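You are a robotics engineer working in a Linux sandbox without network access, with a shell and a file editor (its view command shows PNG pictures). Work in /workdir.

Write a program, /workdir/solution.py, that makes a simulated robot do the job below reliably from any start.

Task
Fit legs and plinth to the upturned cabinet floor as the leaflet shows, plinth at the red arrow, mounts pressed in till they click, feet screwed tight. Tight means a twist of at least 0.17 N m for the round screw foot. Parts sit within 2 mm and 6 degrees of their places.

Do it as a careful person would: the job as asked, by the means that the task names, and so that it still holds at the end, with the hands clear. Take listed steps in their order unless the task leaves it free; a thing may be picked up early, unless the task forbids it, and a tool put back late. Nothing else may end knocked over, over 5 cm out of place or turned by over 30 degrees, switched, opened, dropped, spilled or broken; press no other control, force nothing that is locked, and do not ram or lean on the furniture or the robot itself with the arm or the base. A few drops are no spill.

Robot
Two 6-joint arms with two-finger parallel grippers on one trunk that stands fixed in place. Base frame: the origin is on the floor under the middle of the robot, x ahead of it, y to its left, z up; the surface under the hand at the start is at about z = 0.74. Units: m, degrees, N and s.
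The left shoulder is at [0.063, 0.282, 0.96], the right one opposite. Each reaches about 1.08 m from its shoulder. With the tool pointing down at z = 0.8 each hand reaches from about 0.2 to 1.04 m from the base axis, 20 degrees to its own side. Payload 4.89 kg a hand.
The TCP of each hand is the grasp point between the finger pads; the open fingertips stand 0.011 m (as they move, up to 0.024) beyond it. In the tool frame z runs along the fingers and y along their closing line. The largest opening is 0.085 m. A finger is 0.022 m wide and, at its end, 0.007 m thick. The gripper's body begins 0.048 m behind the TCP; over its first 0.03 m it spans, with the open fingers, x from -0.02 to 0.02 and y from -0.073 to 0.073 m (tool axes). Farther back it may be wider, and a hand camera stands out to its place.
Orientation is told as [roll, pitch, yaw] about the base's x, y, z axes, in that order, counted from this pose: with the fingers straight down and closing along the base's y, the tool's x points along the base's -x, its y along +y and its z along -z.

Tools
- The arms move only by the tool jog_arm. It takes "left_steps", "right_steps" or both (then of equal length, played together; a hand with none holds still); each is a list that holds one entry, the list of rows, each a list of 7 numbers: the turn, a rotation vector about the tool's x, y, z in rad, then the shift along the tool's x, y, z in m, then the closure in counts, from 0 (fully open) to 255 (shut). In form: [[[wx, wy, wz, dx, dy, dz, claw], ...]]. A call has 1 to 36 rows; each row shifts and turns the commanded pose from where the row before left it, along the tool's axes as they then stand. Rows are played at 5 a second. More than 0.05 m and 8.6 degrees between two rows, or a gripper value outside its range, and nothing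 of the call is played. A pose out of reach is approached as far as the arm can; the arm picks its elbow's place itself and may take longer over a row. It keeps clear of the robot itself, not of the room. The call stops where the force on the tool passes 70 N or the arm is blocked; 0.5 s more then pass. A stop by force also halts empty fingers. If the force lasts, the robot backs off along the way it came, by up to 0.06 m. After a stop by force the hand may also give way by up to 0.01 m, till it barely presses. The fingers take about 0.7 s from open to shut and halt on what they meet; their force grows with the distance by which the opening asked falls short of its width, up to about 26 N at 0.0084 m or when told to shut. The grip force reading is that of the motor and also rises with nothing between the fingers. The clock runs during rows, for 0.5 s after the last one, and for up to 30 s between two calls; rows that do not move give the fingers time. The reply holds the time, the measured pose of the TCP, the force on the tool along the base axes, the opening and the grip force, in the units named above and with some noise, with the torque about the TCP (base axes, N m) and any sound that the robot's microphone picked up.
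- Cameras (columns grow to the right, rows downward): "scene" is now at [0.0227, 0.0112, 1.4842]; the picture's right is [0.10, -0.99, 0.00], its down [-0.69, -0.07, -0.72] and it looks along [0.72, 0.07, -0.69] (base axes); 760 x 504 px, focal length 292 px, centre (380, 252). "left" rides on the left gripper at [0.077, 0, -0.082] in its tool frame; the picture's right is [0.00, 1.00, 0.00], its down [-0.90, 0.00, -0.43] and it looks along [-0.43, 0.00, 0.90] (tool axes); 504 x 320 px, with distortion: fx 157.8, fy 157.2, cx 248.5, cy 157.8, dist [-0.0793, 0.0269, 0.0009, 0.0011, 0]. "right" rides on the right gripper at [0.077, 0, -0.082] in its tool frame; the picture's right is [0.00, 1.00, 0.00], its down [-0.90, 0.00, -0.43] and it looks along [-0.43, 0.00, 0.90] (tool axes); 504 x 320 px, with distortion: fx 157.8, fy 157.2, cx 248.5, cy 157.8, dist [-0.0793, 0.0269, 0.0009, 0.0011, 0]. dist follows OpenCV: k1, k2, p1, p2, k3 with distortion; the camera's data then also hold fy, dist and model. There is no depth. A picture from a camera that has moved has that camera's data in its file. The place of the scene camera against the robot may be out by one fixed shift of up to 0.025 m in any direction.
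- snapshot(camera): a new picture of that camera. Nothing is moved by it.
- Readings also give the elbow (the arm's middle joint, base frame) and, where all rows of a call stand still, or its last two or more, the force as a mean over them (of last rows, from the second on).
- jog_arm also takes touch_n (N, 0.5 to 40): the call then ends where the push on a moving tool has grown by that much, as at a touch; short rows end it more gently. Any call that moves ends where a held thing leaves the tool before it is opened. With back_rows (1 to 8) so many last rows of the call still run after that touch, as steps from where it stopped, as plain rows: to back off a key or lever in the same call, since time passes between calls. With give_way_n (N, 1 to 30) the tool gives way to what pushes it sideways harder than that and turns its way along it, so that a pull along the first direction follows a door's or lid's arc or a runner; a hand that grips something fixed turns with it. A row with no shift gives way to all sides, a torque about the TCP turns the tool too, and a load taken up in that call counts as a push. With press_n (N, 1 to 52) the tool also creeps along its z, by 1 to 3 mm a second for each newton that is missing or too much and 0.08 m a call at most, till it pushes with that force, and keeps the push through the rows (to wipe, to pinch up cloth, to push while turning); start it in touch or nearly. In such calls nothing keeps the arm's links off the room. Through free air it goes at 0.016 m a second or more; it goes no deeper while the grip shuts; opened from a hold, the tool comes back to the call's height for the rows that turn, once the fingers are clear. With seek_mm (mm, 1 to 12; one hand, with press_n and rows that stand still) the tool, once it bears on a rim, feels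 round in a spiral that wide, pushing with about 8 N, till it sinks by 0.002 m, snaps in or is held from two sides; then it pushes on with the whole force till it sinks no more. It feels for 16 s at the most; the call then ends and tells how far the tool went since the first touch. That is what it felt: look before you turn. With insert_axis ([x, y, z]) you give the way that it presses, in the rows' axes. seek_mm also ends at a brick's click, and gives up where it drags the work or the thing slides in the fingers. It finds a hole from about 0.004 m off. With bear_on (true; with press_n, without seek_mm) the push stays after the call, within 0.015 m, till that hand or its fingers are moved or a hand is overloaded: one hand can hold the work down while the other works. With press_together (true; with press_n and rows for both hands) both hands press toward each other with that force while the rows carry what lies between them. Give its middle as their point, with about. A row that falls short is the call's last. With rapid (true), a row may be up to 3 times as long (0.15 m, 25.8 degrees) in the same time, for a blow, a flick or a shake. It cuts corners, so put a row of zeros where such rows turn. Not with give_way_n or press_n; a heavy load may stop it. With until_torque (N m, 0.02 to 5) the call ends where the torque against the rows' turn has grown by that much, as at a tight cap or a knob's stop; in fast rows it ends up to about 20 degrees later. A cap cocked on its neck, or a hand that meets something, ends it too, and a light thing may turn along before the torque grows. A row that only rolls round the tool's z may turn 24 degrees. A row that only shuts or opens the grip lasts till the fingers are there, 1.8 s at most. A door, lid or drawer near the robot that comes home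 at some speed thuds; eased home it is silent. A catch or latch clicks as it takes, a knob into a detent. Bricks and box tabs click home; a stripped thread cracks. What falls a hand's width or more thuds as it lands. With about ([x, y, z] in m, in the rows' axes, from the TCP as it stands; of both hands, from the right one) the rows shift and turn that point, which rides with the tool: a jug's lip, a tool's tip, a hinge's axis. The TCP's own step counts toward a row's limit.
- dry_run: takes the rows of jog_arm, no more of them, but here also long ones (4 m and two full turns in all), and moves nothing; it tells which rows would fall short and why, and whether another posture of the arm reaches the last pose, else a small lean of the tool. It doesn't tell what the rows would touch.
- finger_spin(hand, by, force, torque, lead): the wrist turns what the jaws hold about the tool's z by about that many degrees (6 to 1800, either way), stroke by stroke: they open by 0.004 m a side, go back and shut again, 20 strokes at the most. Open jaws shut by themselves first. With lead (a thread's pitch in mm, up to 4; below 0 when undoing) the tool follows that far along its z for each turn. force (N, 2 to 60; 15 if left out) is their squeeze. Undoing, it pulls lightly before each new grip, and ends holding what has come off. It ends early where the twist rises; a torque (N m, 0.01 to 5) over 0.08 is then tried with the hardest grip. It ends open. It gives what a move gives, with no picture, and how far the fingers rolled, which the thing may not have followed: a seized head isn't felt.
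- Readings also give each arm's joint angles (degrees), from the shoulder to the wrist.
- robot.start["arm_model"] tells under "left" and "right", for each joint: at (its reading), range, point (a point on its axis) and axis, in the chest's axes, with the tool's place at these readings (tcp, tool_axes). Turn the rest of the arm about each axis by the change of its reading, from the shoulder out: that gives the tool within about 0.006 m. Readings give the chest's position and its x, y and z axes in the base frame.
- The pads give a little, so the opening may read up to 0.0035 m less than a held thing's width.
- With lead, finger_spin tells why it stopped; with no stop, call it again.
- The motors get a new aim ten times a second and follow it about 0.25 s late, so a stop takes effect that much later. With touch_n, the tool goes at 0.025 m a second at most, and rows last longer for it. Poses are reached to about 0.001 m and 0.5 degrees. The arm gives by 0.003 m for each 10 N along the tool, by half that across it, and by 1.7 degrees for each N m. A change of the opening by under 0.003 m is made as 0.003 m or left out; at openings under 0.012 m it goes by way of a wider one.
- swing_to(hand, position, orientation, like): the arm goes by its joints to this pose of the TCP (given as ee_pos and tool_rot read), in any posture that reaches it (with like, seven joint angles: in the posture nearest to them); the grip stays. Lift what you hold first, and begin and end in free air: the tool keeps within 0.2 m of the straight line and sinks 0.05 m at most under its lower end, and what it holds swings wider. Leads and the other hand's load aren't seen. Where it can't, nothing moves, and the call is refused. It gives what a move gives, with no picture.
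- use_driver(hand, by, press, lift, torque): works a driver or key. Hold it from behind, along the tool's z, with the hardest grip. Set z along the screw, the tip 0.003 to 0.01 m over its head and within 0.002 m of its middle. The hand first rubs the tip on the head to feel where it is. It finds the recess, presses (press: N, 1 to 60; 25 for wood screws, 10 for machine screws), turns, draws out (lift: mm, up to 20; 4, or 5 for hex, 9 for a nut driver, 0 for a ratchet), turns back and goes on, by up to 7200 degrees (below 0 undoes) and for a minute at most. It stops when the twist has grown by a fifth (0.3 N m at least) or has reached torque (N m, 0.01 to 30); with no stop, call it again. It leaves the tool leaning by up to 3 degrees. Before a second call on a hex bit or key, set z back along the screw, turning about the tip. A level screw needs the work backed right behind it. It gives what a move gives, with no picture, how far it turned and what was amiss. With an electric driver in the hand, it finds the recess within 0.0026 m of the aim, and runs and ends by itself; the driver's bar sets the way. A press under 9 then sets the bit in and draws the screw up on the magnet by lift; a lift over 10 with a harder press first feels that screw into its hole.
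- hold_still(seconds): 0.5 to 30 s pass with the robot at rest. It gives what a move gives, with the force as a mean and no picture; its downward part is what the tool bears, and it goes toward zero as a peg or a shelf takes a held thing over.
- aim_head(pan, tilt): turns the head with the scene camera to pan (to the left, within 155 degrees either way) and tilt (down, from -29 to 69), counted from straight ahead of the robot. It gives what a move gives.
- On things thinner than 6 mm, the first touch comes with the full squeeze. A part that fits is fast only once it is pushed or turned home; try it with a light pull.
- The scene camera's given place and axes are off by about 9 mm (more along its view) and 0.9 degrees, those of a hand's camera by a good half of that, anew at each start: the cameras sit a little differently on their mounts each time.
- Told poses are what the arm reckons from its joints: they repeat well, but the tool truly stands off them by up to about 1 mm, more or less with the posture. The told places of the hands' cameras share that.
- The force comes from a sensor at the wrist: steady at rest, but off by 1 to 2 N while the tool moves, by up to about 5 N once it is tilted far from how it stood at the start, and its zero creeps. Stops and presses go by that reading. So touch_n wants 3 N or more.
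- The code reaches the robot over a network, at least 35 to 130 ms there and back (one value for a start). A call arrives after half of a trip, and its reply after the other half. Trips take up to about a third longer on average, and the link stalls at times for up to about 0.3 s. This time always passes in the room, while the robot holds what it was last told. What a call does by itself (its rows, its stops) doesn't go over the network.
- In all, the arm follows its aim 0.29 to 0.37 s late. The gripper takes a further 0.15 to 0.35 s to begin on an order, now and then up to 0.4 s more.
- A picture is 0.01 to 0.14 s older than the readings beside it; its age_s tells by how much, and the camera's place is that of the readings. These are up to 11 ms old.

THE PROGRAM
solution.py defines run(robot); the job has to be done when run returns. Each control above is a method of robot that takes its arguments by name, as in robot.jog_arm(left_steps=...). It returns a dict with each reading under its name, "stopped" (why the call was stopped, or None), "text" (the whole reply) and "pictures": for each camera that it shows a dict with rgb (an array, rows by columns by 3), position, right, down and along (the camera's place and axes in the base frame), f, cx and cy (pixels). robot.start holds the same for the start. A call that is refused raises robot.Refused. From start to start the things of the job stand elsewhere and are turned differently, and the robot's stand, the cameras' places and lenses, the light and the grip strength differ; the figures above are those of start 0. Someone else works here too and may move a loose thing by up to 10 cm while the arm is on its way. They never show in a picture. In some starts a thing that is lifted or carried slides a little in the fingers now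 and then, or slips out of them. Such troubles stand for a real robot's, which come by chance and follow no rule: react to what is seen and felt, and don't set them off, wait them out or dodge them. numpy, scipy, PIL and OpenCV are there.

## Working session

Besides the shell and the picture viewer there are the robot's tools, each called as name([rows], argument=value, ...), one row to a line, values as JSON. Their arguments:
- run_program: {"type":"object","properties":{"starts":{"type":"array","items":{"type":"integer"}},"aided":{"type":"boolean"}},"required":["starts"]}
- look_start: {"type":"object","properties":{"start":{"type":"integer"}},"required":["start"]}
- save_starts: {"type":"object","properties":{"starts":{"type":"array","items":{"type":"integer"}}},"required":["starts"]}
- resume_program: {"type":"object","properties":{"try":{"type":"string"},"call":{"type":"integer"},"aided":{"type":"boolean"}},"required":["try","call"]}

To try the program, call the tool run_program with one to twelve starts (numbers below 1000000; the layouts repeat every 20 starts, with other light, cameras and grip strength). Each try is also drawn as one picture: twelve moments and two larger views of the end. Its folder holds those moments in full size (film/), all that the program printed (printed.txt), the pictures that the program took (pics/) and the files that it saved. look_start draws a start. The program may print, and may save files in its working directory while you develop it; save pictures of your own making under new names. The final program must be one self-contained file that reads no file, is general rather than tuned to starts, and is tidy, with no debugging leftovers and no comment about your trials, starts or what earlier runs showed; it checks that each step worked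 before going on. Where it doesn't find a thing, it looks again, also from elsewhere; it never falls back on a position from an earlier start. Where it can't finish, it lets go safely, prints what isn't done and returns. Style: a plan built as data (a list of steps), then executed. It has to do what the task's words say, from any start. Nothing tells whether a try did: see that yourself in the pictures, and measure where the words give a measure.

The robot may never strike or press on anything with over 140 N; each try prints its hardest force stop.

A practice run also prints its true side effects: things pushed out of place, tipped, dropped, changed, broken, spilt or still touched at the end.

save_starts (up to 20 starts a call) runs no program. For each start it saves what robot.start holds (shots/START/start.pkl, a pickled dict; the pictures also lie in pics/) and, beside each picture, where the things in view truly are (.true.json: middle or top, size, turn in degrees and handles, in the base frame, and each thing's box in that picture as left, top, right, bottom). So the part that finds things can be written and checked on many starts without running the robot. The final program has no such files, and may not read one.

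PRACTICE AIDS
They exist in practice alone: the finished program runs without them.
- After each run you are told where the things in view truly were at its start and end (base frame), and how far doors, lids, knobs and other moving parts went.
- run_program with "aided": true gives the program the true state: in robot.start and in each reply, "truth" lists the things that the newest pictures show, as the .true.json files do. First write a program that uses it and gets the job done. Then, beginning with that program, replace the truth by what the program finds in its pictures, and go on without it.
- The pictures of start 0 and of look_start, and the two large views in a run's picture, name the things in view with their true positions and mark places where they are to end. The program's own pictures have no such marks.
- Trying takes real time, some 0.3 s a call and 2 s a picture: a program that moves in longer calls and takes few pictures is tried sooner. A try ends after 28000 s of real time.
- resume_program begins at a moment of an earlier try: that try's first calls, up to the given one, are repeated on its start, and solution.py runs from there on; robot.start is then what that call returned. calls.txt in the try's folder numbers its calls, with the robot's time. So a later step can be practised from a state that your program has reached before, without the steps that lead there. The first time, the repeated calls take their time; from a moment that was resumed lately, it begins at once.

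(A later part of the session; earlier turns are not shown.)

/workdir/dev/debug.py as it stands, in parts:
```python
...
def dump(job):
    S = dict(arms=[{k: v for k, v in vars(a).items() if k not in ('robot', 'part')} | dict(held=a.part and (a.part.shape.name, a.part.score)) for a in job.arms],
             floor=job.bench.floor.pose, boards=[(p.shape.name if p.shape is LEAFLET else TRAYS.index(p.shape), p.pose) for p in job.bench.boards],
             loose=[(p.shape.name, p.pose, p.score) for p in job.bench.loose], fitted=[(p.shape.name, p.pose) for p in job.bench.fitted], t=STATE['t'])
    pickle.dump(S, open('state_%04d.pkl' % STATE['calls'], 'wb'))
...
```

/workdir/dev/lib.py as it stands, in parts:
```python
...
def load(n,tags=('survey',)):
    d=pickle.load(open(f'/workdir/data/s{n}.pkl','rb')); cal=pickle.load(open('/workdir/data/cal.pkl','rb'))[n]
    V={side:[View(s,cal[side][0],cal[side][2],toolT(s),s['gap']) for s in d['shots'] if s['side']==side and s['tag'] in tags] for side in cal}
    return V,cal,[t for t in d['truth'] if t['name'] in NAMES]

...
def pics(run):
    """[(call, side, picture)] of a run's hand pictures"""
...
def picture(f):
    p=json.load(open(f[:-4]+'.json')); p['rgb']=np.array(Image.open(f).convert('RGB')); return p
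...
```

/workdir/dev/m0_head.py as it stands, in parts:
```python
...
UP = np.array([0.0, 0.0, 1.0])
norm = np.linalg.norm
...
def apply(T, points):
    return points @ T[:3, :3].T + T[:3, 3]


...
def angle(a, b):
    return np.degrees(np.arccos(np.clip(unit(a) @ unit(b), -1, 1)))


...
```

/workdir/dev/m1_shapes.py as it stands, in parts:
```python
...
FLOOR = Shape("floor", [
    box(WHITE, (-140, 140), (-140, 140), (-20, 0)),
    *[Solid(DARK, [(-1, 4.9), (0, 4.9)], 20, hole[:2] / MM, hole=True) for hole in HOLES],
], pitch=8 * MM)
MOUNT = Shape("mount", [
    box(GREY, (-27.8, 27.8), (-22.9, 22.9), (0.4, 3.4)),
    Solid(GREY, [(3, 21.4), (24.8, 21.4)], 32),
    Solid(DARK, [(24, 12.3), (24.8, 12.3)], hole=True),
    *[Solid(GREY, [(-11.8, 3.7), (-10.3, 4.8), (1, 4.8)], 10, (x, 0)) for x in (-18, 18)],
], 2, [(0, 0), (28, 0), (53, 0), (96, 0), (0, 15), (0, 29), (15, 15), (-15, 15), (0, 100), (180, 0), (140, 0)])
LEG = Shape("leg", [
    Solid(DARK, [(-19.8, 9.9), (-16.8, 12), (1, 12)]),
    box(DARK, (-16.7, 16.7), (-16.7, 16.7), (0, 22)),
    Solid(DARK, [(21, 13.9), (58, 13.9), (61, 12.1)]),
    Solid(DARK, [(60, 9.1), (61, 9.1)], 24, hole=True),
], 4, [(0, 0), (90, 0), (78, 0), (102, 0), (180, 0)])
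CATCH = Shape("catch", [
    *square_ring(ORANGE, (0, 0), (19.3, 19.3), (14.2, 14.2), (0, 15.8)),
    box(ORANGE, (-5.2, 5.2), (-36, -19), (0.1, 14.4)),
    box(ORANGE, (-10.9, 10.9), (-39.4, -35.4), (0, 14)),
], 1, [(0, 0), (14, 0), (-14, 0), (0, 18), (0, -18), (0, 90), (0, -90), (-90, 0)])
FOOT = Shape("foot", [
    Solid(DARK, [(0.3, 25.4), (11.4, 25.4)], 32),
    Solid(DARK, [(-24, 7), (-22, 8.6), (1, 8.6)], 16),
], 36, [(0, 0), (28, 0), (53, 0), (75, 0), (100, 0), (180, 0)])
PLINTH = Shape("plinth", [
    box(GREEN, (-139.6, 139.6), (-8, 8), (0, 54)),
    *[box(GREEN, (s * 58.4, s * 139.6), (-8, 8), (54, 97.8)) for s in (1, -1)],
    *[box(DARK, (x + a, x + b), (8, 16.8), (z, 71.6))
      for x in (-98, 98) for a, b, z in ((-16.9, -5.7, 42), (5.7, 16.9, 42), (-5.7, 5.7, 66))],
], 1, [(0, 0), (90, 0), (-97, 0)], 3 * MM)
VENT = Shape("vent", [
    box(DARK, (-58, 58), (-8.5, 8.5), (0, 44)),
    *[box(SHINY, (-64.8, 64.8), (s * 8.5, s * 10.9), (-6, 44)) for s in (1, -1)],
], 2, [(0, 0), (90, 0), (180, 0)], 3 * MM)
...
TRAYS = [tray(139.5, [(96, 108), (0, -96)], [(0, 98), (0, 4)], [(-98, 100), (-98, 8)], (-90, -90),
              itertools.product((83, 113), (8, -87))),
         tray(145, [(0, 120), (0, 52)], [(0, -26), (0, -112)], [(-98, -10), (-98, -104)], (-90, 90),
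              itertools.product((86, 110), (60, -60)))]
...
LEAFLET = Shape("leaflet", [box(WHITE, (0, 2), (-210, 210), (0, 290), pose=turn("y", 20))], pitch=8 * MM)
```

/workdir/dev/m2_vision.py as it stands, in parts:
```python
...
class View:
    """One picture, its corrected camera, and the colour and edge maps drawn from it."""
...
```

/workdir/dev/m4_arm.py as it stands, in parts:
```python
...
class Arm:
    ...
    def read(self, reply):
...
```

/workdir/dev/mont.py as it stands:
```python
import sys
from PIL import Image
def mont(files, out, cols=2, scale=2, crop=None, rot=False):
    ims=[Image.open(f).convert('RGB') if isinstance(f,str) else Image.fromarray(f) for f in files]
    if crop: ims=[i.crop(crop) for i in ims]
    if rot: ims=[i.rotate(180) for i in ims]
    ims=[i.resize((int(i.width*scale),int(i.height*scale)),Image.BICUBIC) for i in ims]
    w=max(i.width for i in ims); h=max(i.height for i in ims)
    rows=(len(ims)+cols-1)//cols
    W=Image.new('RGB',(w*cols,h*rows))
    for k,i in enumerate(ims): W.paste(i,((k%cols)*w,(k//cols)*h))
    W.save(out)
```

```bash
cd /workdir && for s in 115 107; do echo == $s; grep -v -E "  push " runs/014_start$s/log.txt | cut -c1-190 | awk '/FIT mount 1 setbacks 0/{f=1} f' | head -48; done
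```

```text
== 115
 199  304.7  FIT mount 1 setbacks 0
 199  304.7      choose left [523.  532.  755.9] [  25.5   10.4 -112.9] 0.62 (-98, 92, 1.2)
 207  318.5      inspect 0.76 [523.2 532.4 755.4] [  25.6    9.6 -113. ] moved 0.7 err [1.2 1.6 0.2] tilt 27/27 yaw -113/67.0
 207  318.5      grasp [ 0.  -1.6 28.2] [  0.   7. -90.] tool [511.6 532.6 781.2] [ 10.1 -18.3 -26.2] gap 54
 212  325.3      take, last match 0.37 err [1.2 1.7 0.1] tilt 27/27 yaw -113/67.0
 218  334.4      took [-0.1  0.3 -0. ] [-0.1  0.2  0.1] F [ 0.9 -0.4 -1.7] T [0.02 0.04 0.01] gap 42.5 want 42.8
 221  338.0      grip 0.76 [0. 0. 0.] [-0.  0. -0.] gap 42.5 err [ 1.2 -0.1  0.6] tilt 27/21 yaw -113/68.0
 225  346.2      grip 0.76 [0. 0. 0.] [-0.  0. -0.] gap 42.5 err [ 0.6 -0.4  0. ] tilt 0/5 yaw -90/93.0
 225  346.2    seat 0.77 [-0.4 -0.3  0. ] yaw 0.2 tool left [779.1 229.7 848.7] [-0.2  6.8  0.4]
 231  351.9      grip 0.76 [0. 0. 0.] [-0.  0. -0.] gap 42.0 err [1.  0.4 0.1] tilt 0/5 yaw -90/93.0
 241  369.8      grip 0.76 [0. 0. 0.] [-0.  0. -0.] gap 41.5 err [ 1.3 -0.1 -0.3] tilt 0/11 yaw -91/90.0
 251  384.4      grip 0.76 [0. 0. 0.] [-0.  0. -0.] gap 41.5 err [ 1.8  0.4 -0.8] tilt 0/11 yaw -90/91.0
 262  402.5      grip 0.76 [0. 0. 0.] [-0.  0. -0.] gap 41.5 err [ 1.6  0.2 -1. ] tilt 0/11 yaw -90/91.0
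 272  417.4      grip 0.76 [0. 0. 0.] [-0.  0. -0.] gap 41.5 err [ 2.  -0.5 -0.9] tilt 0/11 yaw -90/91.0
 282  432.3      grip 0.76 [0. 0. 0.] [-0.  0. -0.] gap 41.5 err [ 1.9 -0.3 -0.7] tilt 0/11 yaw -90/91.0
 292  446.9      grip 0.76 [0. 0. 0.] [-0.  0. -0.] gap 41.5 err [ 1.4 -0.  -0.5] tilt 0/11 yaw -90/91.0
 299  458.9      grip 0.76 [0. 0. 0.] [-0.  0. -0.] gap 41.5 err [ 1.6  0.  -0.8] tilt 0/11 yaw -89/92.0
 309  473.7      grip 0.76 [0. 0. 0.] [-0.  0. -0.] gap 41.5 err [ 1.9 -0.4 -0.9] tilt 1/10 yaw -90/91.0
 310  475.0      !! insert the mount does not go in
 310  475.0  RECOVER
 313  479.3  FIT mount 1 setbacks 1
 315  480.5      grip 0.76 [0. 0. 0.] [-0.  0. -0.] gap 41.5 err [1.4 0.4 0. ] tilt 0/11 yaw -90/91.0
 319  484.2      grip 0.76 [0. 0. 0.] [-0.  0. -0.] gap 41.5 err [ 1.6 -0.1 -0.9] tilt 0/11 yaw -90/91.0
 319  484.2    seat 0.78 [-0.2 -0.2  0. ] yaw 0.2 tool left [783.1 227.8 849.8] [ 0.2  6.7 -0.1]
 325  489.8      grip 0.76 [0. 0. 0.] [-0.  0. -0.] gap 41.5 err [ 1.6 -0.  -0.3] tilt 0/11 yaw -90/91.0
 334  503.8      grip 0.76 [0. 0. 0.] [-0.  0. -0.] gap 41.5 err [ 1.9 -0.5 -0.8] tilt 0/11 yaw -89/91.0
 344  518.5      grip 0.76 [0. 0. 0.] [-0.  0. -0.] gap 41.5 err [ 1.8  0.3 -0.8] tilt 0/11 yaw -90/91.0
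 354  533.0      grip 0.76 [0. 0. 0.] [-0.  0. -0.] gap 41.5 err [ 1.3 -0.8 -0.9] tilt 0/11 yaw -89/91.0
 364  547.8      grip 0.76 [0. 0. 0.] [-0.  0. -0.] gap 41.5 err [ 1.6 -0.2 -1.1] tilt 0/11 yaw -90/91.0
 375  566.5      grip 0.76 [0. 0. 0.] [-0.  0. -0.] gap 41.5 err [ 2.   0.  -1.2] tilt 1/9 yaw -90/90.0
 386  585.5      grip 0.76 [0. 0. 0.] [-0.  0. -0.] gap 41.5 err [ 1.6 -0.1 -0.5] tilt 1/9 yaw -90/91.0
 396  600.6      grip 0.76 [0. 0. 0.] [-0.  0. -0.] gap 41.5 err [ 1.5 -0.2 -0.9] tilt 0/9 yaw -89/91.0
 406  615.0      grip 0.76 [0. 0. 0.] [-0.  0. -0.] gap 41.5 err [ 1.3  0.4 -1.1] tilt 1/8 yaw -89/91.0
 407  616.5      !! insert the mount does not go in
 407  616.5  RECOVER
 410  620.8  FIT mount 1 setbacks 2
 412  622.0      grip 0.76 [0. 0. 0.] [-0.  0. -0.] gap 41.5 err [ 1.3  0.1 -1.2] tilt 0/8 yaw -89/91.0
 416  625.7      grip 0.76 [0. 0. 0.] [-0.  0. -0.] gap 41.5 err [ 2.2  0.  -1.6] tilt 0/8 yaw -90/90.0
 416  625.7    seat 0.85 [-2.  -0.3  0. ] yaw 0.5 tool left [783.8 229.  849.1] [0.1 6.9 0.1]
 422  631.4      grip 0.76 [0. 0. 0.] [-0.  0. -0.] gap 41.5 err [ 1.7 -0.6 -0.9] tilt 0/8 yaw -89/91.0
 431  645.5      grip 0.76 [0. 0. 0.] [-0.  0. -0.] gap 41.5 err [ 2.1  0.1 -1.6] tilt 1/5 yaw -89/91.0
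 440  658.5      grip 0.76 [0. 0. 0.] [-0.  0. -0.] gap 41.5 err [ 1.8 -0.2 -1.4] tilt 0/5 yaw -89/91.0
 449  671.5      grip 0.76 [0. 0. 0.] [-0.  0. -0.] gap 41.5 err [ 2.1  0.2 -1.6] tilt 1/5 yaw -89/91.0
 459  686.7      grip 0.76 [0. 0. 0.] [-0.  0. -0.] gap 41.5 err [ 1.7  0.2 -1.2] tilt 0/7 yaw -89/91.0
 468  700.2      grip 0.76 [0. 0. 0.] [-0.  0. -0.] gap 41.5 err [ 1.9 -0.6 -1.1] tilt 0/7 yaw -89/91.0
 477  712.5      grip 0.76 [0. 0. 0.] [-0.  0. -0.] gap 41.5 err [ 2.2  0.1 -1.7] tilt 1/6 yaw -89/91.0
 487  727.8      grip 0.76 [0. 0. 0.] [-0.  0. -0.] gap 41.5 err [ 1.3 -0.4 -1.8] tilt 0/7 yaw -89/91.0
 497  742.5      grip 0.76 [0. 0. 0.] [-0.  0. -0.] gap 41.5 err [ 1.4  0.3 -1.7] tilt 0/7 yaw -89/91.0
== 107
 190  298.7  FIT mount 1 setbacks 0
 190  298.7      choose left [577.2 414.3 756.7] [  23.7   14.  -127.3] 0.61 (-98, 92, 1.2)
 198  312.7      inspect 0.69 [577.4 414.5 756.9] [  24.3   14.4 -126.9] moved 0.2 err [ 2.4 -1.1  0.7] tilt 28/27 yaw -127/53.0
 198  312.7      grasp [ 0.  -1.6 28.2] [  0.   7. -90.] tool [565.4 415.4 782.4] [ 15.  -16.8 -41.4] gap 54
 203  320.4      take, last match 0.53 err [ 2.5 -1.1  0.4] tilt 28/27 yaw -127/53.0
 209  329.7      took [-0.2 -0.3  0.1] [-0.2 -0.1  0.4] F [ 1.2  1.8 -1.1] T [-0.24  0.09 -0.07] gap 41.8 want 42.8
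 212  333.4      grip 0.69 [0. 0. 0.] [-0.  0. -0.] gap 41.8 err [ 2.3 -0.7 -0.4] tilt 28/23 yaw -127/55.0
 216  341.9      grip 0.69 [0. 0. 0.] [-0.  0. -0.] gap 41.8 err [ 2.2  0.1 -0.9] tilt 0/7 yaw -90/92.0
 216  341.9    seat 0.83 [-0.2  0.1  0. ] yaw -0.0 tool left [830.7  77.1 850.8] [0.  6.8 0.2]
 222  347.9      grip 0.69 [0. 0. 0.] [-0.  0. -0.] gap 41.8 err [ 2.  -0.1 -1.3] tilt 0/7 yaw -90/91.0
 228  363.0      grip 0.69 [0. 0. 0.] [-0.  0. -0.] gap 41.8 err [ 1.6  0.4 -0.6] tilt 1/4 yaw -90/90.0
 238  380.2      grip 0.69 [0. 0. 0.] [-0.  0. -0.] gap 41.8 err [ 2.6  0.3 -1.2] tilt 0/5 yaw -90/90.0
 245  394.4      grip 0.69 [0. 0. 0.] [-0.  0. -0.] gap 41.8 err [ 2.6  0.6 -1.2] tilt 0/4 yaw -90/90.0
 255  410.5      grip 0.69 [0. 0. 0.] [-0.  0. -0.] gap 41.8 err [ 2.1  0.7 -1.4] tilt 0/7 yaw -90/90.0
 265  426.4      grip 0.69 [0. 0. 0.] [-0.  0. -0.] gap 41.8 err [ 3.2 -0.2 -1.5] tilt 0/7 yaw -90/90.0
 274  439.4      grip 0.69 [0. 0. 0.] [-0.  0. -0.] gap 41.8 err [ 3.1  0.4 -1.5] tilt 1/5 yaw -90/90.0
 285  459.6      grip 0.69 [0. 0. 0.] [-0.  0. -0.] gap 41.8 err [ 2.5  0.5 -1.3] tilt 0/6 yaw -90/90.0
 295  475.6      grip 0.69 [0. 0. 0.] [-0.  0. -0.] gap 41.8 err [ 3.4  0.1 -1.9] tilt 0/7 yaw -90/90.0
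 296  477.0      !! insert the mount does not go in
 296  477.0  RECOVER
 299  481.5  FIT mount 1 setbacks 1
 301  482.7      grip 0.69 [0. 0. 0.] [-0.  0. -0.] gap 41.8 err [ 2.9  0.2 -1.4] tilt 0/7 yaw -90/90.0
 304  485.6      grip 0.69 [0. 0. 0.] [-0.  0. -0.] gap 41.8 err [ 2.3 -0.  -2. ] tilt 0/7 yaw -90/90.0
 304  485.6    seat 0.83 [-3.  1.  0.] yaw 0.5 tool left [830.9  78.  849.7] [-0.1  6.9 -0.1]
 307  488.5      grip 0.69 [0. 0. 0.] [-0.  0. -0.] gap 41.8 err [ 2.9  0.1 -1.7] tilt 0/7 yaw -90/91.0
 316  504.1      grip 0.69 [0. 0. 0.] [-0.  0. -0.] gap 41.8 err [ 3.2  0.5 -1.8] tilt 1/5 yaw -90/90.0
 325  517.6      grip 0.69 [0. 0. 0.] [-0.  0. -0.] gap 41.8 err [ 2.9 -0.1 -1.6] tilt 0/5 yaw -90/91.0
 334  531.0      grip 0.69 [0. 0. 0.] [-0.  0. -0.] gap 41.8 err [ 3.2  0.  -1.6] tilt 1/5 yaw -89/91.0
 344  547.3      grip 0.69 [0. 0. 0.] [-0.  0. -0.] gap 41.8 err [ 3.2 -0.1 -1.1] tilt 0/8 yaw -90/91.0
 354  563.0      grip 0.69 [0. 0. 0.] [-0.  0. -0.] gap 41.8 err [ 3.1  0.3 -1.1] tilt 0/7 yaw -89/91.0
 364  579.9      grip 0.69 [0. 0. 0.] [-0.  0. -0.] gap 41.8 err [ 3.  -0.5 -1.7] tilt 1/6 yaw -89/91.0
 373  593.6      grip 0.69 [0. 0. 0.] [-0.  0. -0.] gap 41.8 err [ 3.6  0.3 -1.6] tilt 0/6 yaw -89/91.0
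 383  610.0      grip 0.69 [0. 0. 0.] [-0.  0. -0.] gap 41.8 err [ 3.1 -0.  -1.7] tilt 0/7 yaw -90/90.0
 384  611.3      !! insert the mount does not go in
 384  611.3  RECOVER
 387  616.1  FIT mount 1 setbacks 2
 389  617.2      grip 0.69 [0. 0. 0.] [-0.  0. -0.] gap 41.8 err [ 3.4 -0.2 -1.1] tilt 0/7 yaw -90/90.0
 392  620.0      grip 0.69 [0. 0. 0.] [-0.  0. -0.] gap 41.8 err [ 3.5  0.4 -1.5] tilt 0/7 yaw -90/90.0
 392  620.0    seat 0.78 [-6.   1.7  0. ] yaw 0.9 tool left [832.2  78.4 849.2] [0.  7.1 0.2]
 398  625.9      grip 0.69 [0. 0. 0.] [-0.  0. -0.] gap 41.8 err [ 2.8 -0.1 -2. ] tilt 0/7 yaw -89/91.0
 407  641.0      grip 0.69 [0. 0. 0.] [-0.  0. -0.] gap 41.8 err [ 3.2  0.3 -1.7] tilt 1/5 yaw -89/91.0
 417  657.4      grip 0.69 [0. 0. 0.] [-0.  0. -0.] gap 41.8 err [ 3.1  0.  -1.7] tilt 1/6 yaw -89/91.0
 426  671.0      grip 0.69 [0. 0. 0.] [-0.  0. -0.] gap 41.8 err [ 3.3  0.3 -1.7] tilt 1/6 yaw -89/91.0
 436  687.6      grip 0.69 [0. 0. 0.] [-0.  0. -0.] gap 41.8 err [ 3.5 -0.1 -1.5] tilt 1/6 yaw -89/91.0
 446  704.2      grip 0.69 [0. 0. 0.] [-0.  0. -0.] gap 41.8 err [ 3.3  0.3 -1.6] tilt 0/6 yaw -89/91.0
 457  725.2      grip 0.69 [0. 0. 0.] [-0.  0. -0.] gap 41.8 err [ 3.1 -0.5 -1.9] tilt 1/5 yaw -89/91.0
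 467  742.1      grip 0.69 [0. 0. 0.] [-0.  0. -0.] gap 41.8 err [ 3.5  0.2 -1.5] tilt 0/6 yaw -89/91.0
 477  758.1      grip 0.69 [0. 0. 0.] [-0.  0. -0.] gap 41.8 err [ 3.6 -0.3 -1.9] tilt 0/7 yaw -89/91.0
```

```bash
cd /workdir && cat >> dev/lib.py <<'E'

SH={s.name:s for s in (MOUNT,LEG,CATCH,FOOT,VENT,PLINTH,LEAFLET,FLOOR)}|dict(enumerate(TRAYS))|{'tray':TRAYS[0]}
def records(run):
    out=[]
    with open(f'/workdir/runs/{run}/rec.pkl','rb') as f:
        while True:
            try: out.append(pickle.load(f))
            except EOFError: return out
@functools.lru_cache(None)
def picfiles(run): return {c:f for c,s,f in pics(run)}
def rebuild(run,m):
    v=View(picture(picfiles(run)[m['call']]),np.zeros(6),m['white'],m['tool'],m['gap']); v.pose=m['pose']; v.eye=v.pose[:3,3]; return v
E
cat > dev/t_grip0.py <<'E'
exec(open('/workdir/dev/lib.py').read())
np.set_printoptions(suppress=True,linewidth=200,precision=1)
D=[]
for run in sorted(os.path.basename(p) for p in glob.glob('/workdir/runs/014_*')):
    last=None; k=0
    for r in records(run):
        sh=SH[r['shape']]; v=r['view']; nom=v['tool']@r['grip']; mid=apply(nom,sh.middle)
        T=[t for t in r['truth'] if t['name'].endswith(sh.name)]
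        if not T: continue
        t=min(T,key=lambda t:norm(mid-t['centre']))
        if norm(mid-t['centre'])>.03: continue
        new=last is None or not np.allclose(last,r['grip']); last=r['grip']; k=0 if new else k+1
        D.append(dict(run=run,k=k,r=r,true=t,err=(np.array(t['centre'])-mid)@v['tool'][:3,:3]*1e3,dtilt=t['tilt']-angle(nom[:3,2],UP),ntilt=angle(nom[:3,2],UP)))
pickle.dump(D,open('/workdir/data/grips.pkl','wb'))
line=''
for d in D:
    if d['k']==0: print(line); line='%s %4d %-6s'%(d['run'][-3:],d['r']['call'],d['r']['shape'])
    if d['k']<5: line+=' | %4.1f %4.1f %4.1f %3.0f'%(*d['err'],d['dtilt'])
print(line)
E
python3 dev/t_grip0.py
```

```text
101   89 mount  |  0.3  0.0  0.0  -0 | -0.2 -0.3  0.2  -0 |  0.1  0.6 -0.2  -0 |  0.1  0.3 -1.7  -0
101  133 mount  | -1.3  0.0 -1.1   0 | -1.3 -0.5 -0.7  -0 | -1.2 -0.4 -1.3  -0 | -1.1  0.0 -1.8  -0 | -1.4 -0.1 -0.8  -1
101  243 mount  | -0.2 -0.5  0.4  -1 | -0.9 -0.3  0.2   1 | -0.4  0.3 -0.0   1 | -0.3 -0.2 -0.6  -0
101  288 mount  |  1.0  0.6  2.2  -2 |  0.2 -0.3  2.4  -2
101  304 mount  | -1.0 -0.8 -0.8  -1 | -1.0 -0.6 -1.2   1 | -1.0 -0.6 -0.5   1 | -0.8  0.5 -1.4   3 | -0.9 -0.6 -1.3   3
101  379 leg    |  0.1 -0.5 -1.3  -0 |  0.7  0.2 -1.2  -0 | -0.4 -0.1 -0.4   1 |  0.7  0.1 -1.1   0 | -0.6  0.5  0.4  -0
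101  505 leg    |  1.1 -0.1 -0.0  -0 |  0.7  0.2  0.3  -0
101  521 leg    | -1.7  0.5  1.1   0 | -1.7 -0.2  1.2  -0 | -2.6 -0.1  0.8  -0 | -1.5  0.0  0.7   0
101  563 catch  |  0.2  0.8  0.7  -3 |  0.9  0.6  0.1   3 |  0.7  0.0  0.0   3 |  1.1  0.4  0.1   3
106   89 mount  |  0.0  0.1  0.1  -1 | -0.6  0.2  0.3   1 | -0.1  0.1  0.2   1 |  0.0  0.2 -1.0  -0 |  0.6 -0.5  0.9  -1
106  216 mount  | -0.9  0.9  0.1  -1 | -0.5 -1.1 -0.1   1 | -1.0 -0.9 -0.6   1 | -0.7 -0.9 -1.2  -0
106  253 leg    | -1.6 -0.5 -2.2  -0 | -1.2 -0.8 -1.5  -0 | -1.2 -0.7 -1.9   1 | -1.4 -0.3 -2.0  -0
106  294 leg    | -2.4 -0.6 -1.1  -0 | -1.7 -1.0 -1.2  -0 | -2.4 -1.1 -1.6   1 | -2.5 -0.5 -1.6   1
106  335 leg    | -1.2 -1.2 -1.2   1 | -0.8 -1.0 -1.2  -0 | -1.7 -0.9 -1.6  -0 | -1.6 -0.5 -1.8   0 | -0.3  0.4  0.3  -0
106  416 catch  |  0.4 -0.1  1.7  -0 | -0.2  0.1  1.1   1 | -0.1  0.1  1.3   1 | -0.0  0.2  1.6  -0 | -2.4 -0.7 -1.2  -0
106  611 foot   | -0.7  0.4  1.0  -3 | -0.5  0.5  1.8   3 | -0.4  0.2  1.9   3 | -0.4 -0.3  1.6   1
106  708 foot   | -1.6  0.4 -2.1  -7 | -0.2  1.3 -2.3   7 |  0.3  0.3 -2.1   7 | -0.2  0.4 -2.1   7
106  811 foot   | -3.2 -1.0 -1.1  -4 | -1.2  0.1 -0.8   4 | -1.5  0.9 -0.8   3 | -1.5 -0.2 -1.2   2
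106  914 plinth | -0.1  0.1  1.1  -0 |  0.5 -0.4  0.5  -0 | -0.2 -0.0  0.9  -0 |  0.3 -0.0  1.0  -0
106  958 vent   |  0.3 -0.8 -1.5  -0 |  1.2 -0.2 -1.4  -0 |  0.6 -0.2 -1.6  -0 |  0.7 -0.7 -1.4  -0
107   89 mount  |  0.2 -0.3 -1.4  -1 |  0.7 -0.0 -1.6  -0 |  0.4  0.1 -1.6   1 |  0.3  0.1 -1.9  -0
107  127 mount  |  1.3  0.2  0.1  -1 |  1.5 -0.5 -0.3  -0 |  2.0 -0.4  0.2  -0 |  2.1  0.2 -1.5  -0
107  171 mount  |  0.2  0.2 -0.1  -1 |  0.9  0.2  0.4   2 |  1.0  0.3  0.1   2 |  0.7  0.4 -0.7  -0
107  212 mount  |  2.0 -0.7 -1.3  -5 |  2.2 -0.1 -0.6   7 |  2.2  0.1 -1.0   7 |  1.6 -0.5 -0.4   3 |  2.7 -0.3 -0.8   5
107  520 mount  |  0.7 -0.0  0.0  -0 |  0.6 -0.2  0.1  -0 | -0.2  0.4 -0.6  -0 |  0.4 -0.4 -1.1   2 |  0.7 -0.3 -1.1   2
110   90 mount  | -1.2 -0.7  0.5  -1 | -1.3 -0.7  0.3   1 | -1.2 -0.5  0.5   1 | -0.6 -0.2 -1.6  -0 | -1.4  0.0 -0.1  -2
110  171 mount  | -0.9 -0.1  0.3  -1 | -0.6 -0.2 -0.4   1 | -0.5 -0.3 -0.3   1 | -0.5 -0.3 -0.4  -0
110  214 mount  | -1.2  0.1  0.0  -3
112   89 mount  | -0.6  0.5  1.0  -1 | -0.5  0.1  0.0   1 | -0.3  0.4  0.5   1 | -0.5  0.2 -0.6  -0 |  0.1  0.6 -1.1  -0
112  143 mount  | -1.7 -0.2 -0.1  -1 | -0.3 -1.1  0.3   2 |  0.0 -1.1 -0.1   2 | -0.7 -1.1  0.0  -1
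112  186 mount  | -1.6  0.7  1.0   0 | -0.9  0.9  1.1  -0 | -1.2  1.1  1.3  -0 | -0.8  0.2 -2.1  -0
112  230 mount  | -1.9 -1.8 -0.1  -1 | -1.1  1.8  0.8   1 | -1.1  1.5  0.7   1 | -0.9  1.2 -2.1   2 | -1.2  1.6 -2.0   3
112  545 mount  | -3.4 -0.5  0.7   0 | -2.5 -1.7  1.2   1 | -2.7 -1.9  1.0   1 | -2.0 -1.8 -0.1  -0
112  588 leg    | -0.1 -0.1  2.2   0 |  0.4  0.6  1.8   0 |  0.1  0.7  1.9  -0 |  0.4  0.9  1.8   1 | -0.6  0.1  1.7  -1
112  672 leg    | -2.4 -1.5  1.6  -2 | -1.6 -1.2  1.5   2 | -2.0 -1.1  1.6   1 | -1.4 -2.1  0.8   1
112  711 leg    |  1.1  2.2  2.5   0 |  1.6  1.2  2.3  -0
112  729 leg    |  0.5 -0.5 -0.3  -0 |  0.9 -0.2 -0.6  -0 |  0.0 -0.7 -0.4  -0 |  0.6 -1.2 -0.2  -0
112  775 catch  | -1.2  0.4  0.9  -1 | -0.9  0.1  0.5   1 | -0.9  0.3  0.1   1 | -1.1  1.1  1.0   1
112  818 catch  | -3.1 -1.6  1.7   0 | -3.4  1.6  1.9   1 | -2.8  1.1  1.2   1 | -3.3  1.5  1.7   1 | -3.4  1.9  1.9   1
112 1291 foot   | -2.7 -1.7  1.3  -0 | -2.6  1.4  1.2   4 | -1.7  1.1  0.6   4 | -1.9  1.2  0.8   4 | -2.0  1.1  0.9   4
112 1495 foot   |  0.7  0.5 -0.6  -6 | -0.1 -0.9 -0.2   6 |  0.6 -0.1 -0.4  -3 |  0.3 -1.0  0.1   6 |  0.7 -0.3 -0.0   6
115   89 mount  |  1.5  0.2 -0.9  -1 |  1.9 -0.1 -1.1   1 |  2.0  0.1 -1.0   1 |  1.8  0.0 -1.8  -0
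115  133 mount  |  1.2 -0.5  0.3  -3 |  1.3  0.1  0.2   3 |  1.0  0.1 -0.1   3 |  1.1  0.3 -0.4  -1
115  177 mount  | -0.9  0.2  0.2   0 | -0.1 -0.1  1.0   1 | -0.2 -0.1  1.0  -0 | -0.8 -0.1 -0.2  -0
115  221 mount  |  1.2 -0.5  0.1  -6 |  0.5  0.4  0.1   5 |  0.9 -0.4  0.3   5 |  1.3  0.1 -0.1  11 |  1.8 -0.4 -0.6  11
115  548 mount  |  1.2 -0.0 -0.2   1 |  0.5  0.6 -0.2   1 |  0.8  0.2  0.0   1 |  0.9 -0.1 -1.6  -0
115  591 leg    |  1.4  0.3  0.8  -0 |  1.1  0.2  1.4   1 |  1.6 -0.2  1.0   1 |  1.1  0.7  0.7  -0 |  0.4 -0.0  0.0   1
115  946 leg    |  2.0 -0.0  0.6  -0 |  1.6 -0.3  0.3   1 |  1.2  0.4  0.6  -0 |  1.3 -0.3  0.1  -0 |  1.3 -0.2  0.1  -0
115 1260 leg    |  0.5  0.0  1.7   0 |  1.2  0.3  1.5   1 |  0.8 -0.3  1.2   1 |  0.8 -0.2  1.8   1 |  0.7  0.1  0.8  -0
118   87 mount  | -1.5 -0.6 -0.9  -1 | -0.9 -0.2 -0.8   1 | -0.6  0.2 -0.7   1 | -0.8  0.3 -1.9  -0
118  129 mount  | -1.0 -0.4 -0.1  -0 | -0.1 -0.4 -0.6  -0 | -0.2 -0.5 -1.0  -0 | -0.3  0.0 -2.2  -0
118  173 mount  |  0.0  0.3  0.9   0 | -0.0 -0.4  0.8  -0 | -0.2  0.4  0.4   1 |  0.6 -0.6 -0.8  -0 | -0.1 -0.4 -0.0  -1
118  250 leg    |  1.3 -0.3 21.0   1 |  0.8 -0.7 21.5  -0 |  0.9 -0.1 20.9   1 |  0.8 -0.1 21.1  -1 |  0.7 -0.1 21.2  -0
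118  523 leg    |  0.9 -0.0  1.4  -0 |  0.7 -0.3  1.2  -0
118  540 leg    | -0.7 -0.1 -0.1  -0 | -1.3 -0.1 -0.7   0 | -0.9  0.1 -0.4   1 | -1.4  0.4 -1.0  -0
118  585 catch  | -0.0 -0.2  1.0  -1 |  0.6 -0.4  0.4  -0 |  0.1  0.0  0.7  -0 |  0.7  0.4  0.1   1
118  628 catch  | -1.5 -0.2 -1.5  -1 | -1.4  0.3  1.7   2 | -1.5 -0.1  1.2   2 | -1.4  0.0  0.9   2
118  675 foot   | -0.2  0.3  1.0  -4 | -0.8  0.2  2.0   5 | -1.0 -0.5  1.6   4 | -0.5  0.1  1.1   1 | -1.0 -0.2 -1.3  -4
118  852 foot   |  0.6  0.4 -0.9 -10 |  0.5 -0.1 -1.0  10 |  0.5 -0.4 -1.3  10 |  0.7  0.3 -1.7  10 |  0.8  0.6 -1.8  10
118 1089 foot   | -0.3 -0.3  1.4  -3 | -0.2 -0.4  1.3   4 | -0.1  0.1  1.0   4 | -0.3 -0.4  1.8   4
119   91 mount  | -1.3  0.5 -1.2  -0 | -2.0  0.5 -1.4  -0 | -2.0  0.1 -1.0  -0 | -2.1 -0.7 -1.4  -0
119  134 mount  | -0.1  0.3 -0.4  -0 | -0.2  0.5  0.4  -0 |  0.2  0.5 -0.3  -0 | -0.0  0.5 -1.0  -0
119  176 mount  |  0.9  0.2  0.2  -2 |  1.2 -0.3  0.4   3 |  1.6 -0.4  1.1   3 |  0.6 -0.0 -1.0  -1
119  245 mount  |  0.2 -0.5  0.6  -0 | -0.6  0.0  1.1  -0
119  262 mount  |  1.4 -0.3  1.7  -1 |  1.8  0.0  1.8   1 |  1.9  0.2  1.2   1 |  1.6 -0.7 -1.4  -0
119  305 leg    |  0.3  0.6 -0.2  -0 |  0.3  0.4 -0.2  -0 |  0.1  0.5  0.0   1 |  0.8 -0.3 -0.9  -0 | -1.5 -0.1  0.1  -0
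119  385 leg    | -1.1 -0.6 -0.4   1 | -1.0 -0.5 -0.1  -0 | -0.4 -0.7  0.3   1 | -1.1 -0.5  0.3   1
119  427 leg    | -1.2 -0.0  0.3  -0 | -0.8  0.5  0.2  -1 | -0.5 -0.3  0.6  -0 | -1.0  0.8  0.1  -0
119  464 catch  | -0.2  0.2 -0.9  -1 |  0.4 -0.1 -0.2   1 |  0.4  0.4 -0.6   1 |  0.4  0.2 -0.3  -0 | -1.8 -0.5 -1.3  -0
119  549 foot   |  1.4  0.7 -0.4 -13 |  1.4  0.4 -1.2  12 |  1.7 -0.1 -0.4  13 |  1.6 -0.0 -1.3  13 |  2.1  0.2 -1.2  13
119  796 foot   | -1.4 -0.5  0.2  -2 | -1.2 -0.7 -0.1   2 | -1.4 -0.4  0.5   2 | -0.9 -0.1 -0.4  -0
119 1004 foot   |  0.1  0.5  1.2   1 |  0.2  0.1  1.7   1
119 1021 foot   | -1.7  0.2  0.4   0 | -1.9  0.3 -0.5   1 | -1.5 -0.3  0.1   1 | -1.7  0.4 -0.5  -0
119 1226 plinth | -0.6  0.6 -1.1  -0 |  0.1  0.1 -0.4  -0 | -0.6 -0.2 -0.6  -0 | -0.5 -0.0 -0.3  -0
119 1270 vent   | -2.0  0.0  0.5  -1 | -2.0 -0.6 -0.3   1 | -1.3 -0.6 -0.4   1 | -0.6 -0.3 -1.2  12 | -1.1  0.0 -1.0  12
```

```bash
cd /workdir && echo == 110; cut -c1-200 runs/014_start110/log.txt | awk '/FIT mount 1 setbacks 0/{f=1} f' | head -34; echo == 101;  cut -c1-200 runs/014_start101/log.txt | awk '/FIT catch 1 setbacks 0/{f=1} f' | head -16; echo == 115;  cut -c1-200 runs/014_start115/log.txt | awk '/FIT leg 3 setbacks 0/{f=1} f' | head -16; echo == 119;  cut -c1-200 runs/014_start119/log.txt | awk '/FIT plinth 1 setbacks 0/{f=1} f' | head -44
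```

```text
== 110
 193  289.3  FIT mount 1 setbacks 0
 193  289.3      choose right [ 762.4 -436.6  757.1] [ 25.2 -15.2  26.9] 0.49 (98, 92, 1.2)
 201  303.0      inspect 0.60 [ 762.1 -436.7  757.1] [ -27.1   15.2 -153.5] moved 0.4 err [ 0.   1.  -0.3] tilt 31/28 yaw -154/27.0
 201  303.0      grasp [ 2.2  3.9 31.7] [   0.  -15. -120.] tool [ 761.9 -449.1  786.6] [  0.4  15.8 -89.8] gap 54
 205  308.4      take, last match 0.71 err [ 0.1  0.9 -0.2] tilt 31/28 yaw -154/27.0
 211  316.8      took [ 0.  -0.1 -0.1] [-0.1  0.4  0.4] F [-0.3 -0.5 -0.1] T [ 0.06 -0.05 -0.02] gap 41.5 want 42.8
 214  320.3      grip 0.60 [0. 0. 0.] [-0.  0. -0.] gap 41.5 err [-0.1  1.2  0.4] tilt 31/28 yaw -154/27.0
 215  325.7        >> jog_arm {} ['stopped in row 20 (right hand): the held thing left the tool; the commanded pose is now the measured one']
 215  325.7        !! travel the mount slipped out of the fingers
 215  325.7  RECOVER
 217  327.8    SEARCH
 230  343.4      update [('vent', 0.34, 938, 300), ('leg', 0.57, 913, 390), ('leg', 0.53, 762, 244), ('foot', 0.51, 818, 498), ('foot', 0.49, 834, -399), ('catch', 0.44, 726, -202), ('foot', 0.44, 858
 230  343.4  FIT mount 1 setbacks 1
 230  343.4      choose right [929.3 -71.9 771.6] [28.   0.9 91.7] 0.42 (98, 92, 1.2)
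 237  355.3      inspect 0.45 [929.2 -71.9 771.8] [28.4  1.  91.2] moved 0.2 err [-0.7  0.3 -0.5] tilt 28/29 yaw 91/92.0
 237  355.3        !! best_grasp the mount cannot be got at
 237  355.3  RECOVER
 239  357.8  FIT mount 1 setbacks 2
 239  357.8      choose right [929.2 -71.9 771.8] [28.4  1.  91.2] 0.45 (98, 92, 1.2)
 246  367.5      inspect 0.46 [929.2 -71.7 771.8] [28.6  0.7 91.4] moved 0.1 err [-0.7  0.4 -0.5] tilt 29/29 yaw 91/92.0
 246  367.5        !! best_grasp the mount cannot be got at
 246  367.5  RECOVER
 248  370.0  FIT mount 1 setbacks 3
 248  370.0      choose left [929.2 -71.7 771.8] [28.6  0.7 91.4] 0.46 (98, 92, 1.2)
 257  387.1      inspect 0.52 [928.8 -71.8 771.2] [27.5  0.5 91.3] moved 0.7 err [-1.2  0.4 -1. ] tilt 28/29 yaw 91/92.0
 257  387.1        !! best_grasp the mount cannot be got at
 257  387.1  RECOVER
 259  389.6  FIT mount 1 setbacks 4
 259  389.6      choose right [928.8 -71.8 771.2] [27.5  0.5 91.3] 0.52 (98, 92, 1.2)
 267  405.2      inspect 0.46 [929.8 -71.7 771. ] [28.3  0.6 91.7] moved 1.2 err [-0.1  0.5 -1.3] tilt 28/29 yaw 92/92.0
 267  405.2        !! best_grasp the mount cannot be got at
 267  405.2  RECOVER
 269  407.6  FIT mount 1 setbacks 5
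 269  407.6      choose right [929.8 -71.7 771. ] [28.3  0.6 91.7] 0.46 (98, 92, 1.2)
== 101
 584  863.0  FIT catch 1 setbacks 0
 584  863.0      choose left [522.7 290.6 745.7] [  8.8   0.3 -98. ] 0.42 (-98, -78, 49.6)
 592  876.1        !! inspect the catch is no longer where it was
 592  876.1  RECOVER
 594  878.6    SEARCH
 607  894.9      update [('plinth', 0.58, 825, -252), ('vent', 0.3, 774, 347), ('foot', 0.39, 704, 538), ('foot', 0.38, 686, -393), ('foot', 0.37, 674, 455), ('foot', 0.34, 667, -264)] missing ['catch
 607  894.9  FIT catch 1 setbacks 1
 607  894.9      SURVEY
 676  980.9        update [('plinth', 0.58, 825, -252), ('vent', 0.3, 774, 347), ('foot', 0.39, 704, 538), ('foot', 0.38, 686, -393), ('foot', 0.37, 674, 455), ('foot', 0.34, 667, -264), ('catch', 0.3
 676  980.9      choose left [522.9 291.  745.8] [  8.7   1.1 -97.7] 0.38 (-98, -78, 49.6)
 684  993.9        !! inspect the catch is no longer where it was
 684  993.9  RECOVER
 686  996.5    SEARCH
 699 1012.8      update [('plinth', 0.58, 825, -252), ('vent', 0.3, 774, 347), ('foot', 0.39, 704, 538), ('foot', 0.38, 686, -393), ('foot', 0.37, 674, 455), ('foot', 0.34, 667, -264)] missing ['catch
 699 1012.8  FIT catch 1 setbacks 2
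 699 1012.8      SURVEY
== 115
 612  914.9  FIT leg 3 setbacks 0
 612  914.9      choose left [698.8 -73.2 769.9] [-0.  -0.  -3.4] 0.62 (-98, -78, 27.3)
 619  926.1      inspect 0.52 [699.4 -71.4 770.4] [-0.2  0.1 -3. ] moved 2.0 err [0.4 1.7 1. ] tilt 0/0 yaw -3/-94.0
 619  926.1      grasp [ 0.   0.  49.9] [  0.   0. -90.] tool [699.5 -71.2 820.3] [-0.2  0.1 -3. ] gap 39
 623  932.1      take, last match 0.62 err [0.5 1.8 1.2] tilt 0/0 yaw -3/-94.0
 629  940.4      took [-0.5 -0.1  0.5] [ 0.   0.  -0.2] F [ 0.6 -0.5 -0.4] T [0.   0.05 0.02] gap 28.3 want 27.8
 632  944.0      grip 0.52 [0. 0. 0.] [0. 0. 0.] gap 28.1 err [0.4 0.  0. ] tilt 0/1 yaw -3/-93.0
 635  949.1      grip 0.52 [0. 0. 0.] [0. 0. 0.] gap 28.1 err [ 1.  -0.2 -0.4] tilt 0/1 yaw -0/-90.0
 635  949.1    seat 0.32 [ 2.3 -0.5  0. ] yaw 0.6 tool left [610.9 228.7 904.9] [ 0.1 -0.2 -0.2]
 641  954.8      grip 0.52 [0. 0. 0.] [0. 0. 0.] gap 28.1 err [ 0.5  0.1 -0.8] tilt 0/1 yaw 1/-89.0
 643  958.2      push [ -0.   -0.  -33.1] 10 short 25.3 F [ 0.6  0.5 -0.1] T [-0.11  0.03  0.02] gap 28.1 [ 0.4  0.2 18.1] [ 0.2 -0.2 -0.2]
 644  959.9      push [ -0.   -0.  -26.1] 10 short 26.1 F [0.7 0.7 0.1] T [-0.08  0.03  0.02] gap 28.1 [ 0.5  0.2 18.1] [ 0.2 -0.2 -0.2]
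 647  961.9      grip 0.52 [0. 0. 0.] [0. 0. 0.] gap 28.1 err [ 1.   0.1 -0.8] tilt 0/1 yaw 1/-89.0
 648  963.2      push [0.  0.  6.9] 30 short 0.0 F [ 0.3  0.6 -1.5] T [-0.09  0.04  0.01] gap 28.1 [ 0.2  0.4 25. ] [ 0.1 -0.2 -0.2]
 653  969.4      push [ -0.   -0.  -32.6] 10 short 25.4 F [-0.1  0.9 -0.5] T [-0.09 -0.1   0.02] gap 28.1 [-0.4  0.4 18. ] [ 0.1  0.3 -0.2]
 654  971.0      push [ -0.  -0. -26.] 10 short 26.0 F [ 0.7  1.4 -0.3] T [-0.14  0.01  0.03] gap 28.1 [-0.3  0.3 18. ] [ 0.1  0.3 -0.2]
== 119
1184 2143.5  FIT plinth 1 setbacks 0
1184 2143.5      choose right [ 972.9 -285.8  749. ] [ -0.1   0.  -90. ] 0.54 (0, -126, 0)
1191 2152.8      inspect 0.61 [ 972.7 -285.6  749.6] [ -0.    0.1 -90. ] moved 0.6 err [ 0.2 -0.7  0.5] tilt 0/0 yaw -90/-90.0
1191 2152.8      grasp [ 3.9  0.  51.7] [ 0. 22.  0.] tool [ 972.8 -289.6  801.3] [ -0.   22.1 -90. ] gap 27
1191 2152.8        !! travel no free way for the arm
1191 2152.8  RECOVER
1193 2155.4    SEARCH
1206 2171.7      update [('vent', 0.33, 1003, 295), ('plinth', 0.61, 977, -285)] missing []
1206 2171.7  FIT plinth 1 setbacks 1
1206 2171.7      choose right [ 972.7 -285.6  749.6] [ -0.    0.1 -90. ] 0.61 (0, -126, 0)
1213 2182.7      inspect 0.61 [ 972.8 -285.5  749.6] [  0.    0.1 -89.9] moved 0.1 err [ 0.2 -0.6  0.5] tilt 0/0 yaw -90/-90.0
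1213 2182.7      grasp [ 3.9  0.  51.7] [ 0. 22.  0.] tool [ 972.8 -289.5  801.3] [  0.   22.1 -89.9] gap 27
1217 2188.8      take, last match 0.68 err [ 0.4 -0.5 -0.2] tilt 0/0 yaw -90/-90.0
1223 2197.5      took [ 0.4 -0.6  0.3] [-0.2  0.  -0.2] F [-0.1 -0.8  2.2] T [-0.11 -0.01  0.05] gap 16.1 want 16.0
1226 2201.2      grip 0.61 [0. 0. 0.] [0. 0. 0.] gap 16.1 err [-0.6  0.9 -0.8] tilt 0/0 yaw -90/-90.0
1230 2209.1      grip 0.61 [0. 0. 0.] [0. 0. 0.] gap 16.1 err [-0.1  0.  -0.4] tilt 0/0 yaw -91/-91.0
1230 2209.1    seat 0.69 [-0.6 -1.2  0. ] yaw -0.0 tool right [753.4  23.2 884.4] [ -0.3  22.2 -91.3]
1236 2215.0      grip 0.61 [0. 0. 0.] [0. 0. 0.] gap 16.1 err [ 0.2  0.8 -0.4] tilt 0/0 yaw -92/-92.0
1241 2224.8      push [ -0.   -0.  -37.4] 12 short 8.3 F [-0.2 -0.1 -0.6] T [-0.06 -0.05  0.05] gap 16.1 [ 0.4  0.7 -0.4] [ 0.2  0.2 -0.3]
1244 2226.8      grip 0.61 [0. 0. 0.] [0. 0. 0.] gap 16.1 err [ 0.   0.6 -0.1] tilt 0/0 yaw -92/-92.0
1244 2226.8    inserted -0.3
1248 2232.5    measure 0.72 [ 0.5  0.5 -0.3] [-0.2 -0.1  0.1] err [ 0.2  0.5 -0. ] tilt 0/0 yaw -92/-92.0
1248 2232.5  FIT vent 1 setbacks 0
1248 2232.5      choose left [1003.5  294.8  755.2] [  2.7  -0.1 154.3] 0.33 (0, -126, 54)
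1257 2249.5      inspect 0.43 [1003.8  297.   754.9] [  0.3  -0.1 154. ] moved 1.5 err [-1.1  1.1 -0.1] tilt 0/0 yaw 154/154.0
1257 2249.5      grasp [-2.1  0.  38. ] [  0. -15.   0.] tool [1002.   298.1  792.8] [ -0.3 -14.9 -25.9] gap 33
1261 2255.9      take, last match 0.50 err [-1.2  1.  -0.2] tilt 0/0 yaw 154/154.0
1267 2264.5      took [ 0.3 -0.1 -0.1] [ 0.4 -0.1  0.3] F [-0.2 -1.6  0.7] T [ 0.14  0.   -0.01] gap 22.0 want 21.8
1270 2268.2      grip 0.43 [0. 0. 0.] [-0.  0. -0.] gap 22.0 err [-1.8  0.9 -0.1] tilt 1/0 yaw 154/154.0
1273 2274.4      grip 0.43 [0. 0. 0.] [-0.  0. -0.] gap 22.0 err [-0.7 -1.8 -0.8] tilt 0/1 yaw -92/-92.0
1273 2274.4    seat 0.73 [-0.1 -2.4  0. ] yaw 0.2 tool left [755.3  29.1 952.2] [  0.1 -14.8  87.9]
1279 2280.3      grip 0.43 [0. 0. 0.] [-0.  0. -0.] gap 22.0 err [-0.6 -1.1 -0.7] tilt 0/1 yaw -92/-91.0
1283 2286.8      push [ -0.  -0. -64.] 10 short 50.7 F [ 0.3 -0.8  0.5] T [ 0.17 -0.03 -0.05] gap 22.0 [-0.4  0.4 41.9] [0.2 0.4 0.1]
1284 2289.3      push [ -0.   -0.  -49.9] 10 short 43.9 F [ 0.8 -0.9 -0.2] T [ 0.12  0.02 -0.01] gap 22.0 [-0.   0.6 35.9] [0.2 0.2 0.1]
1285 2291.6      push [ -0.   -0.  -43.9] 10 short 40.0 F [ 0.2 -1.1 -0.4] T [ 0.14 -0.03 -0.05] gap 22.0 [-0.4  0.3 32. ] [0.3 0.3 0.2]
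1288 2293.7      grip 0.43 [0. 0. 0.] [-0.  0. -0.] gap 22.0 err [-0.3 -0.3 -1.4] tilt 0/12 yaw -92/-92.0
1289 2295.6      push [ 0.   0.  24.1] 30 short 0.0 F [ 0.  -1.1 -1. ] T [ 0.15 -0.01 -0.06] gap 22.0 [-0.8 -0.3 56. ] [-0.2  0.3  0.1]
1294 2304.3      push [ -0.  -0. -64.] 10 short 39.9 F [-0.5  2.1  1.4] T [ 0.33 -0.03  0.04] gap 22.0 [-2.2  0.3 31.7] [-0.2  0.7 -0.2]
1295 2306.1      push [ -0.   -0.  -39.7] 10 short 39.6 F [-0.6  2.4  1.1] T [ 0.22 -0.02 -0.01] gap 22.0 [-2.1  0.3 31.6] [-0.2  0.8 -0.2]
1298 2308.2      grip 0.43 [0. 0. 0.] [-0.  0. -0.] gap 22.0 err [-0.  -0.8 -1.2] tilt 0/12 yaw -92/-92.0
1299 2310.1      push [ 0.  0. 24.] 30 short 0.0 F [ 0.5 -1.  -1.1] T [ 0.16  0.03 -0.04] gap 22.0 [-0.  -0.1 55.3] [-0.4  0.1 -0.1]
1304 2319.2      push [ -0.   -0.  -63.8] 10 short 37.2 F [ 0.1 -0.9 -0.3] T [ 0.16  0.01 -0.02] gap 22.0 [-0.7  0.7 29.6] [ 0.4  0.  -0.1]
1305 2321.5      push [ -0.   -0.  -37.6] 10 short 33.7 F [ 0.  -1.5 -0.1] T [ 0.17 -0.03 -0.02] gap 22.0 [-0.9  1.  25.7] [0.2 0.  0.1]
1306 2323.6      push [ -0.   -0.  -33.7] 10 short 30.7 F [ 0.  -1.2 -0.2] T [ 0.16 -0.04 -0.03] gap 22.0 [-0.7  1.  22.7] [0.2 0.1 0.1]
```

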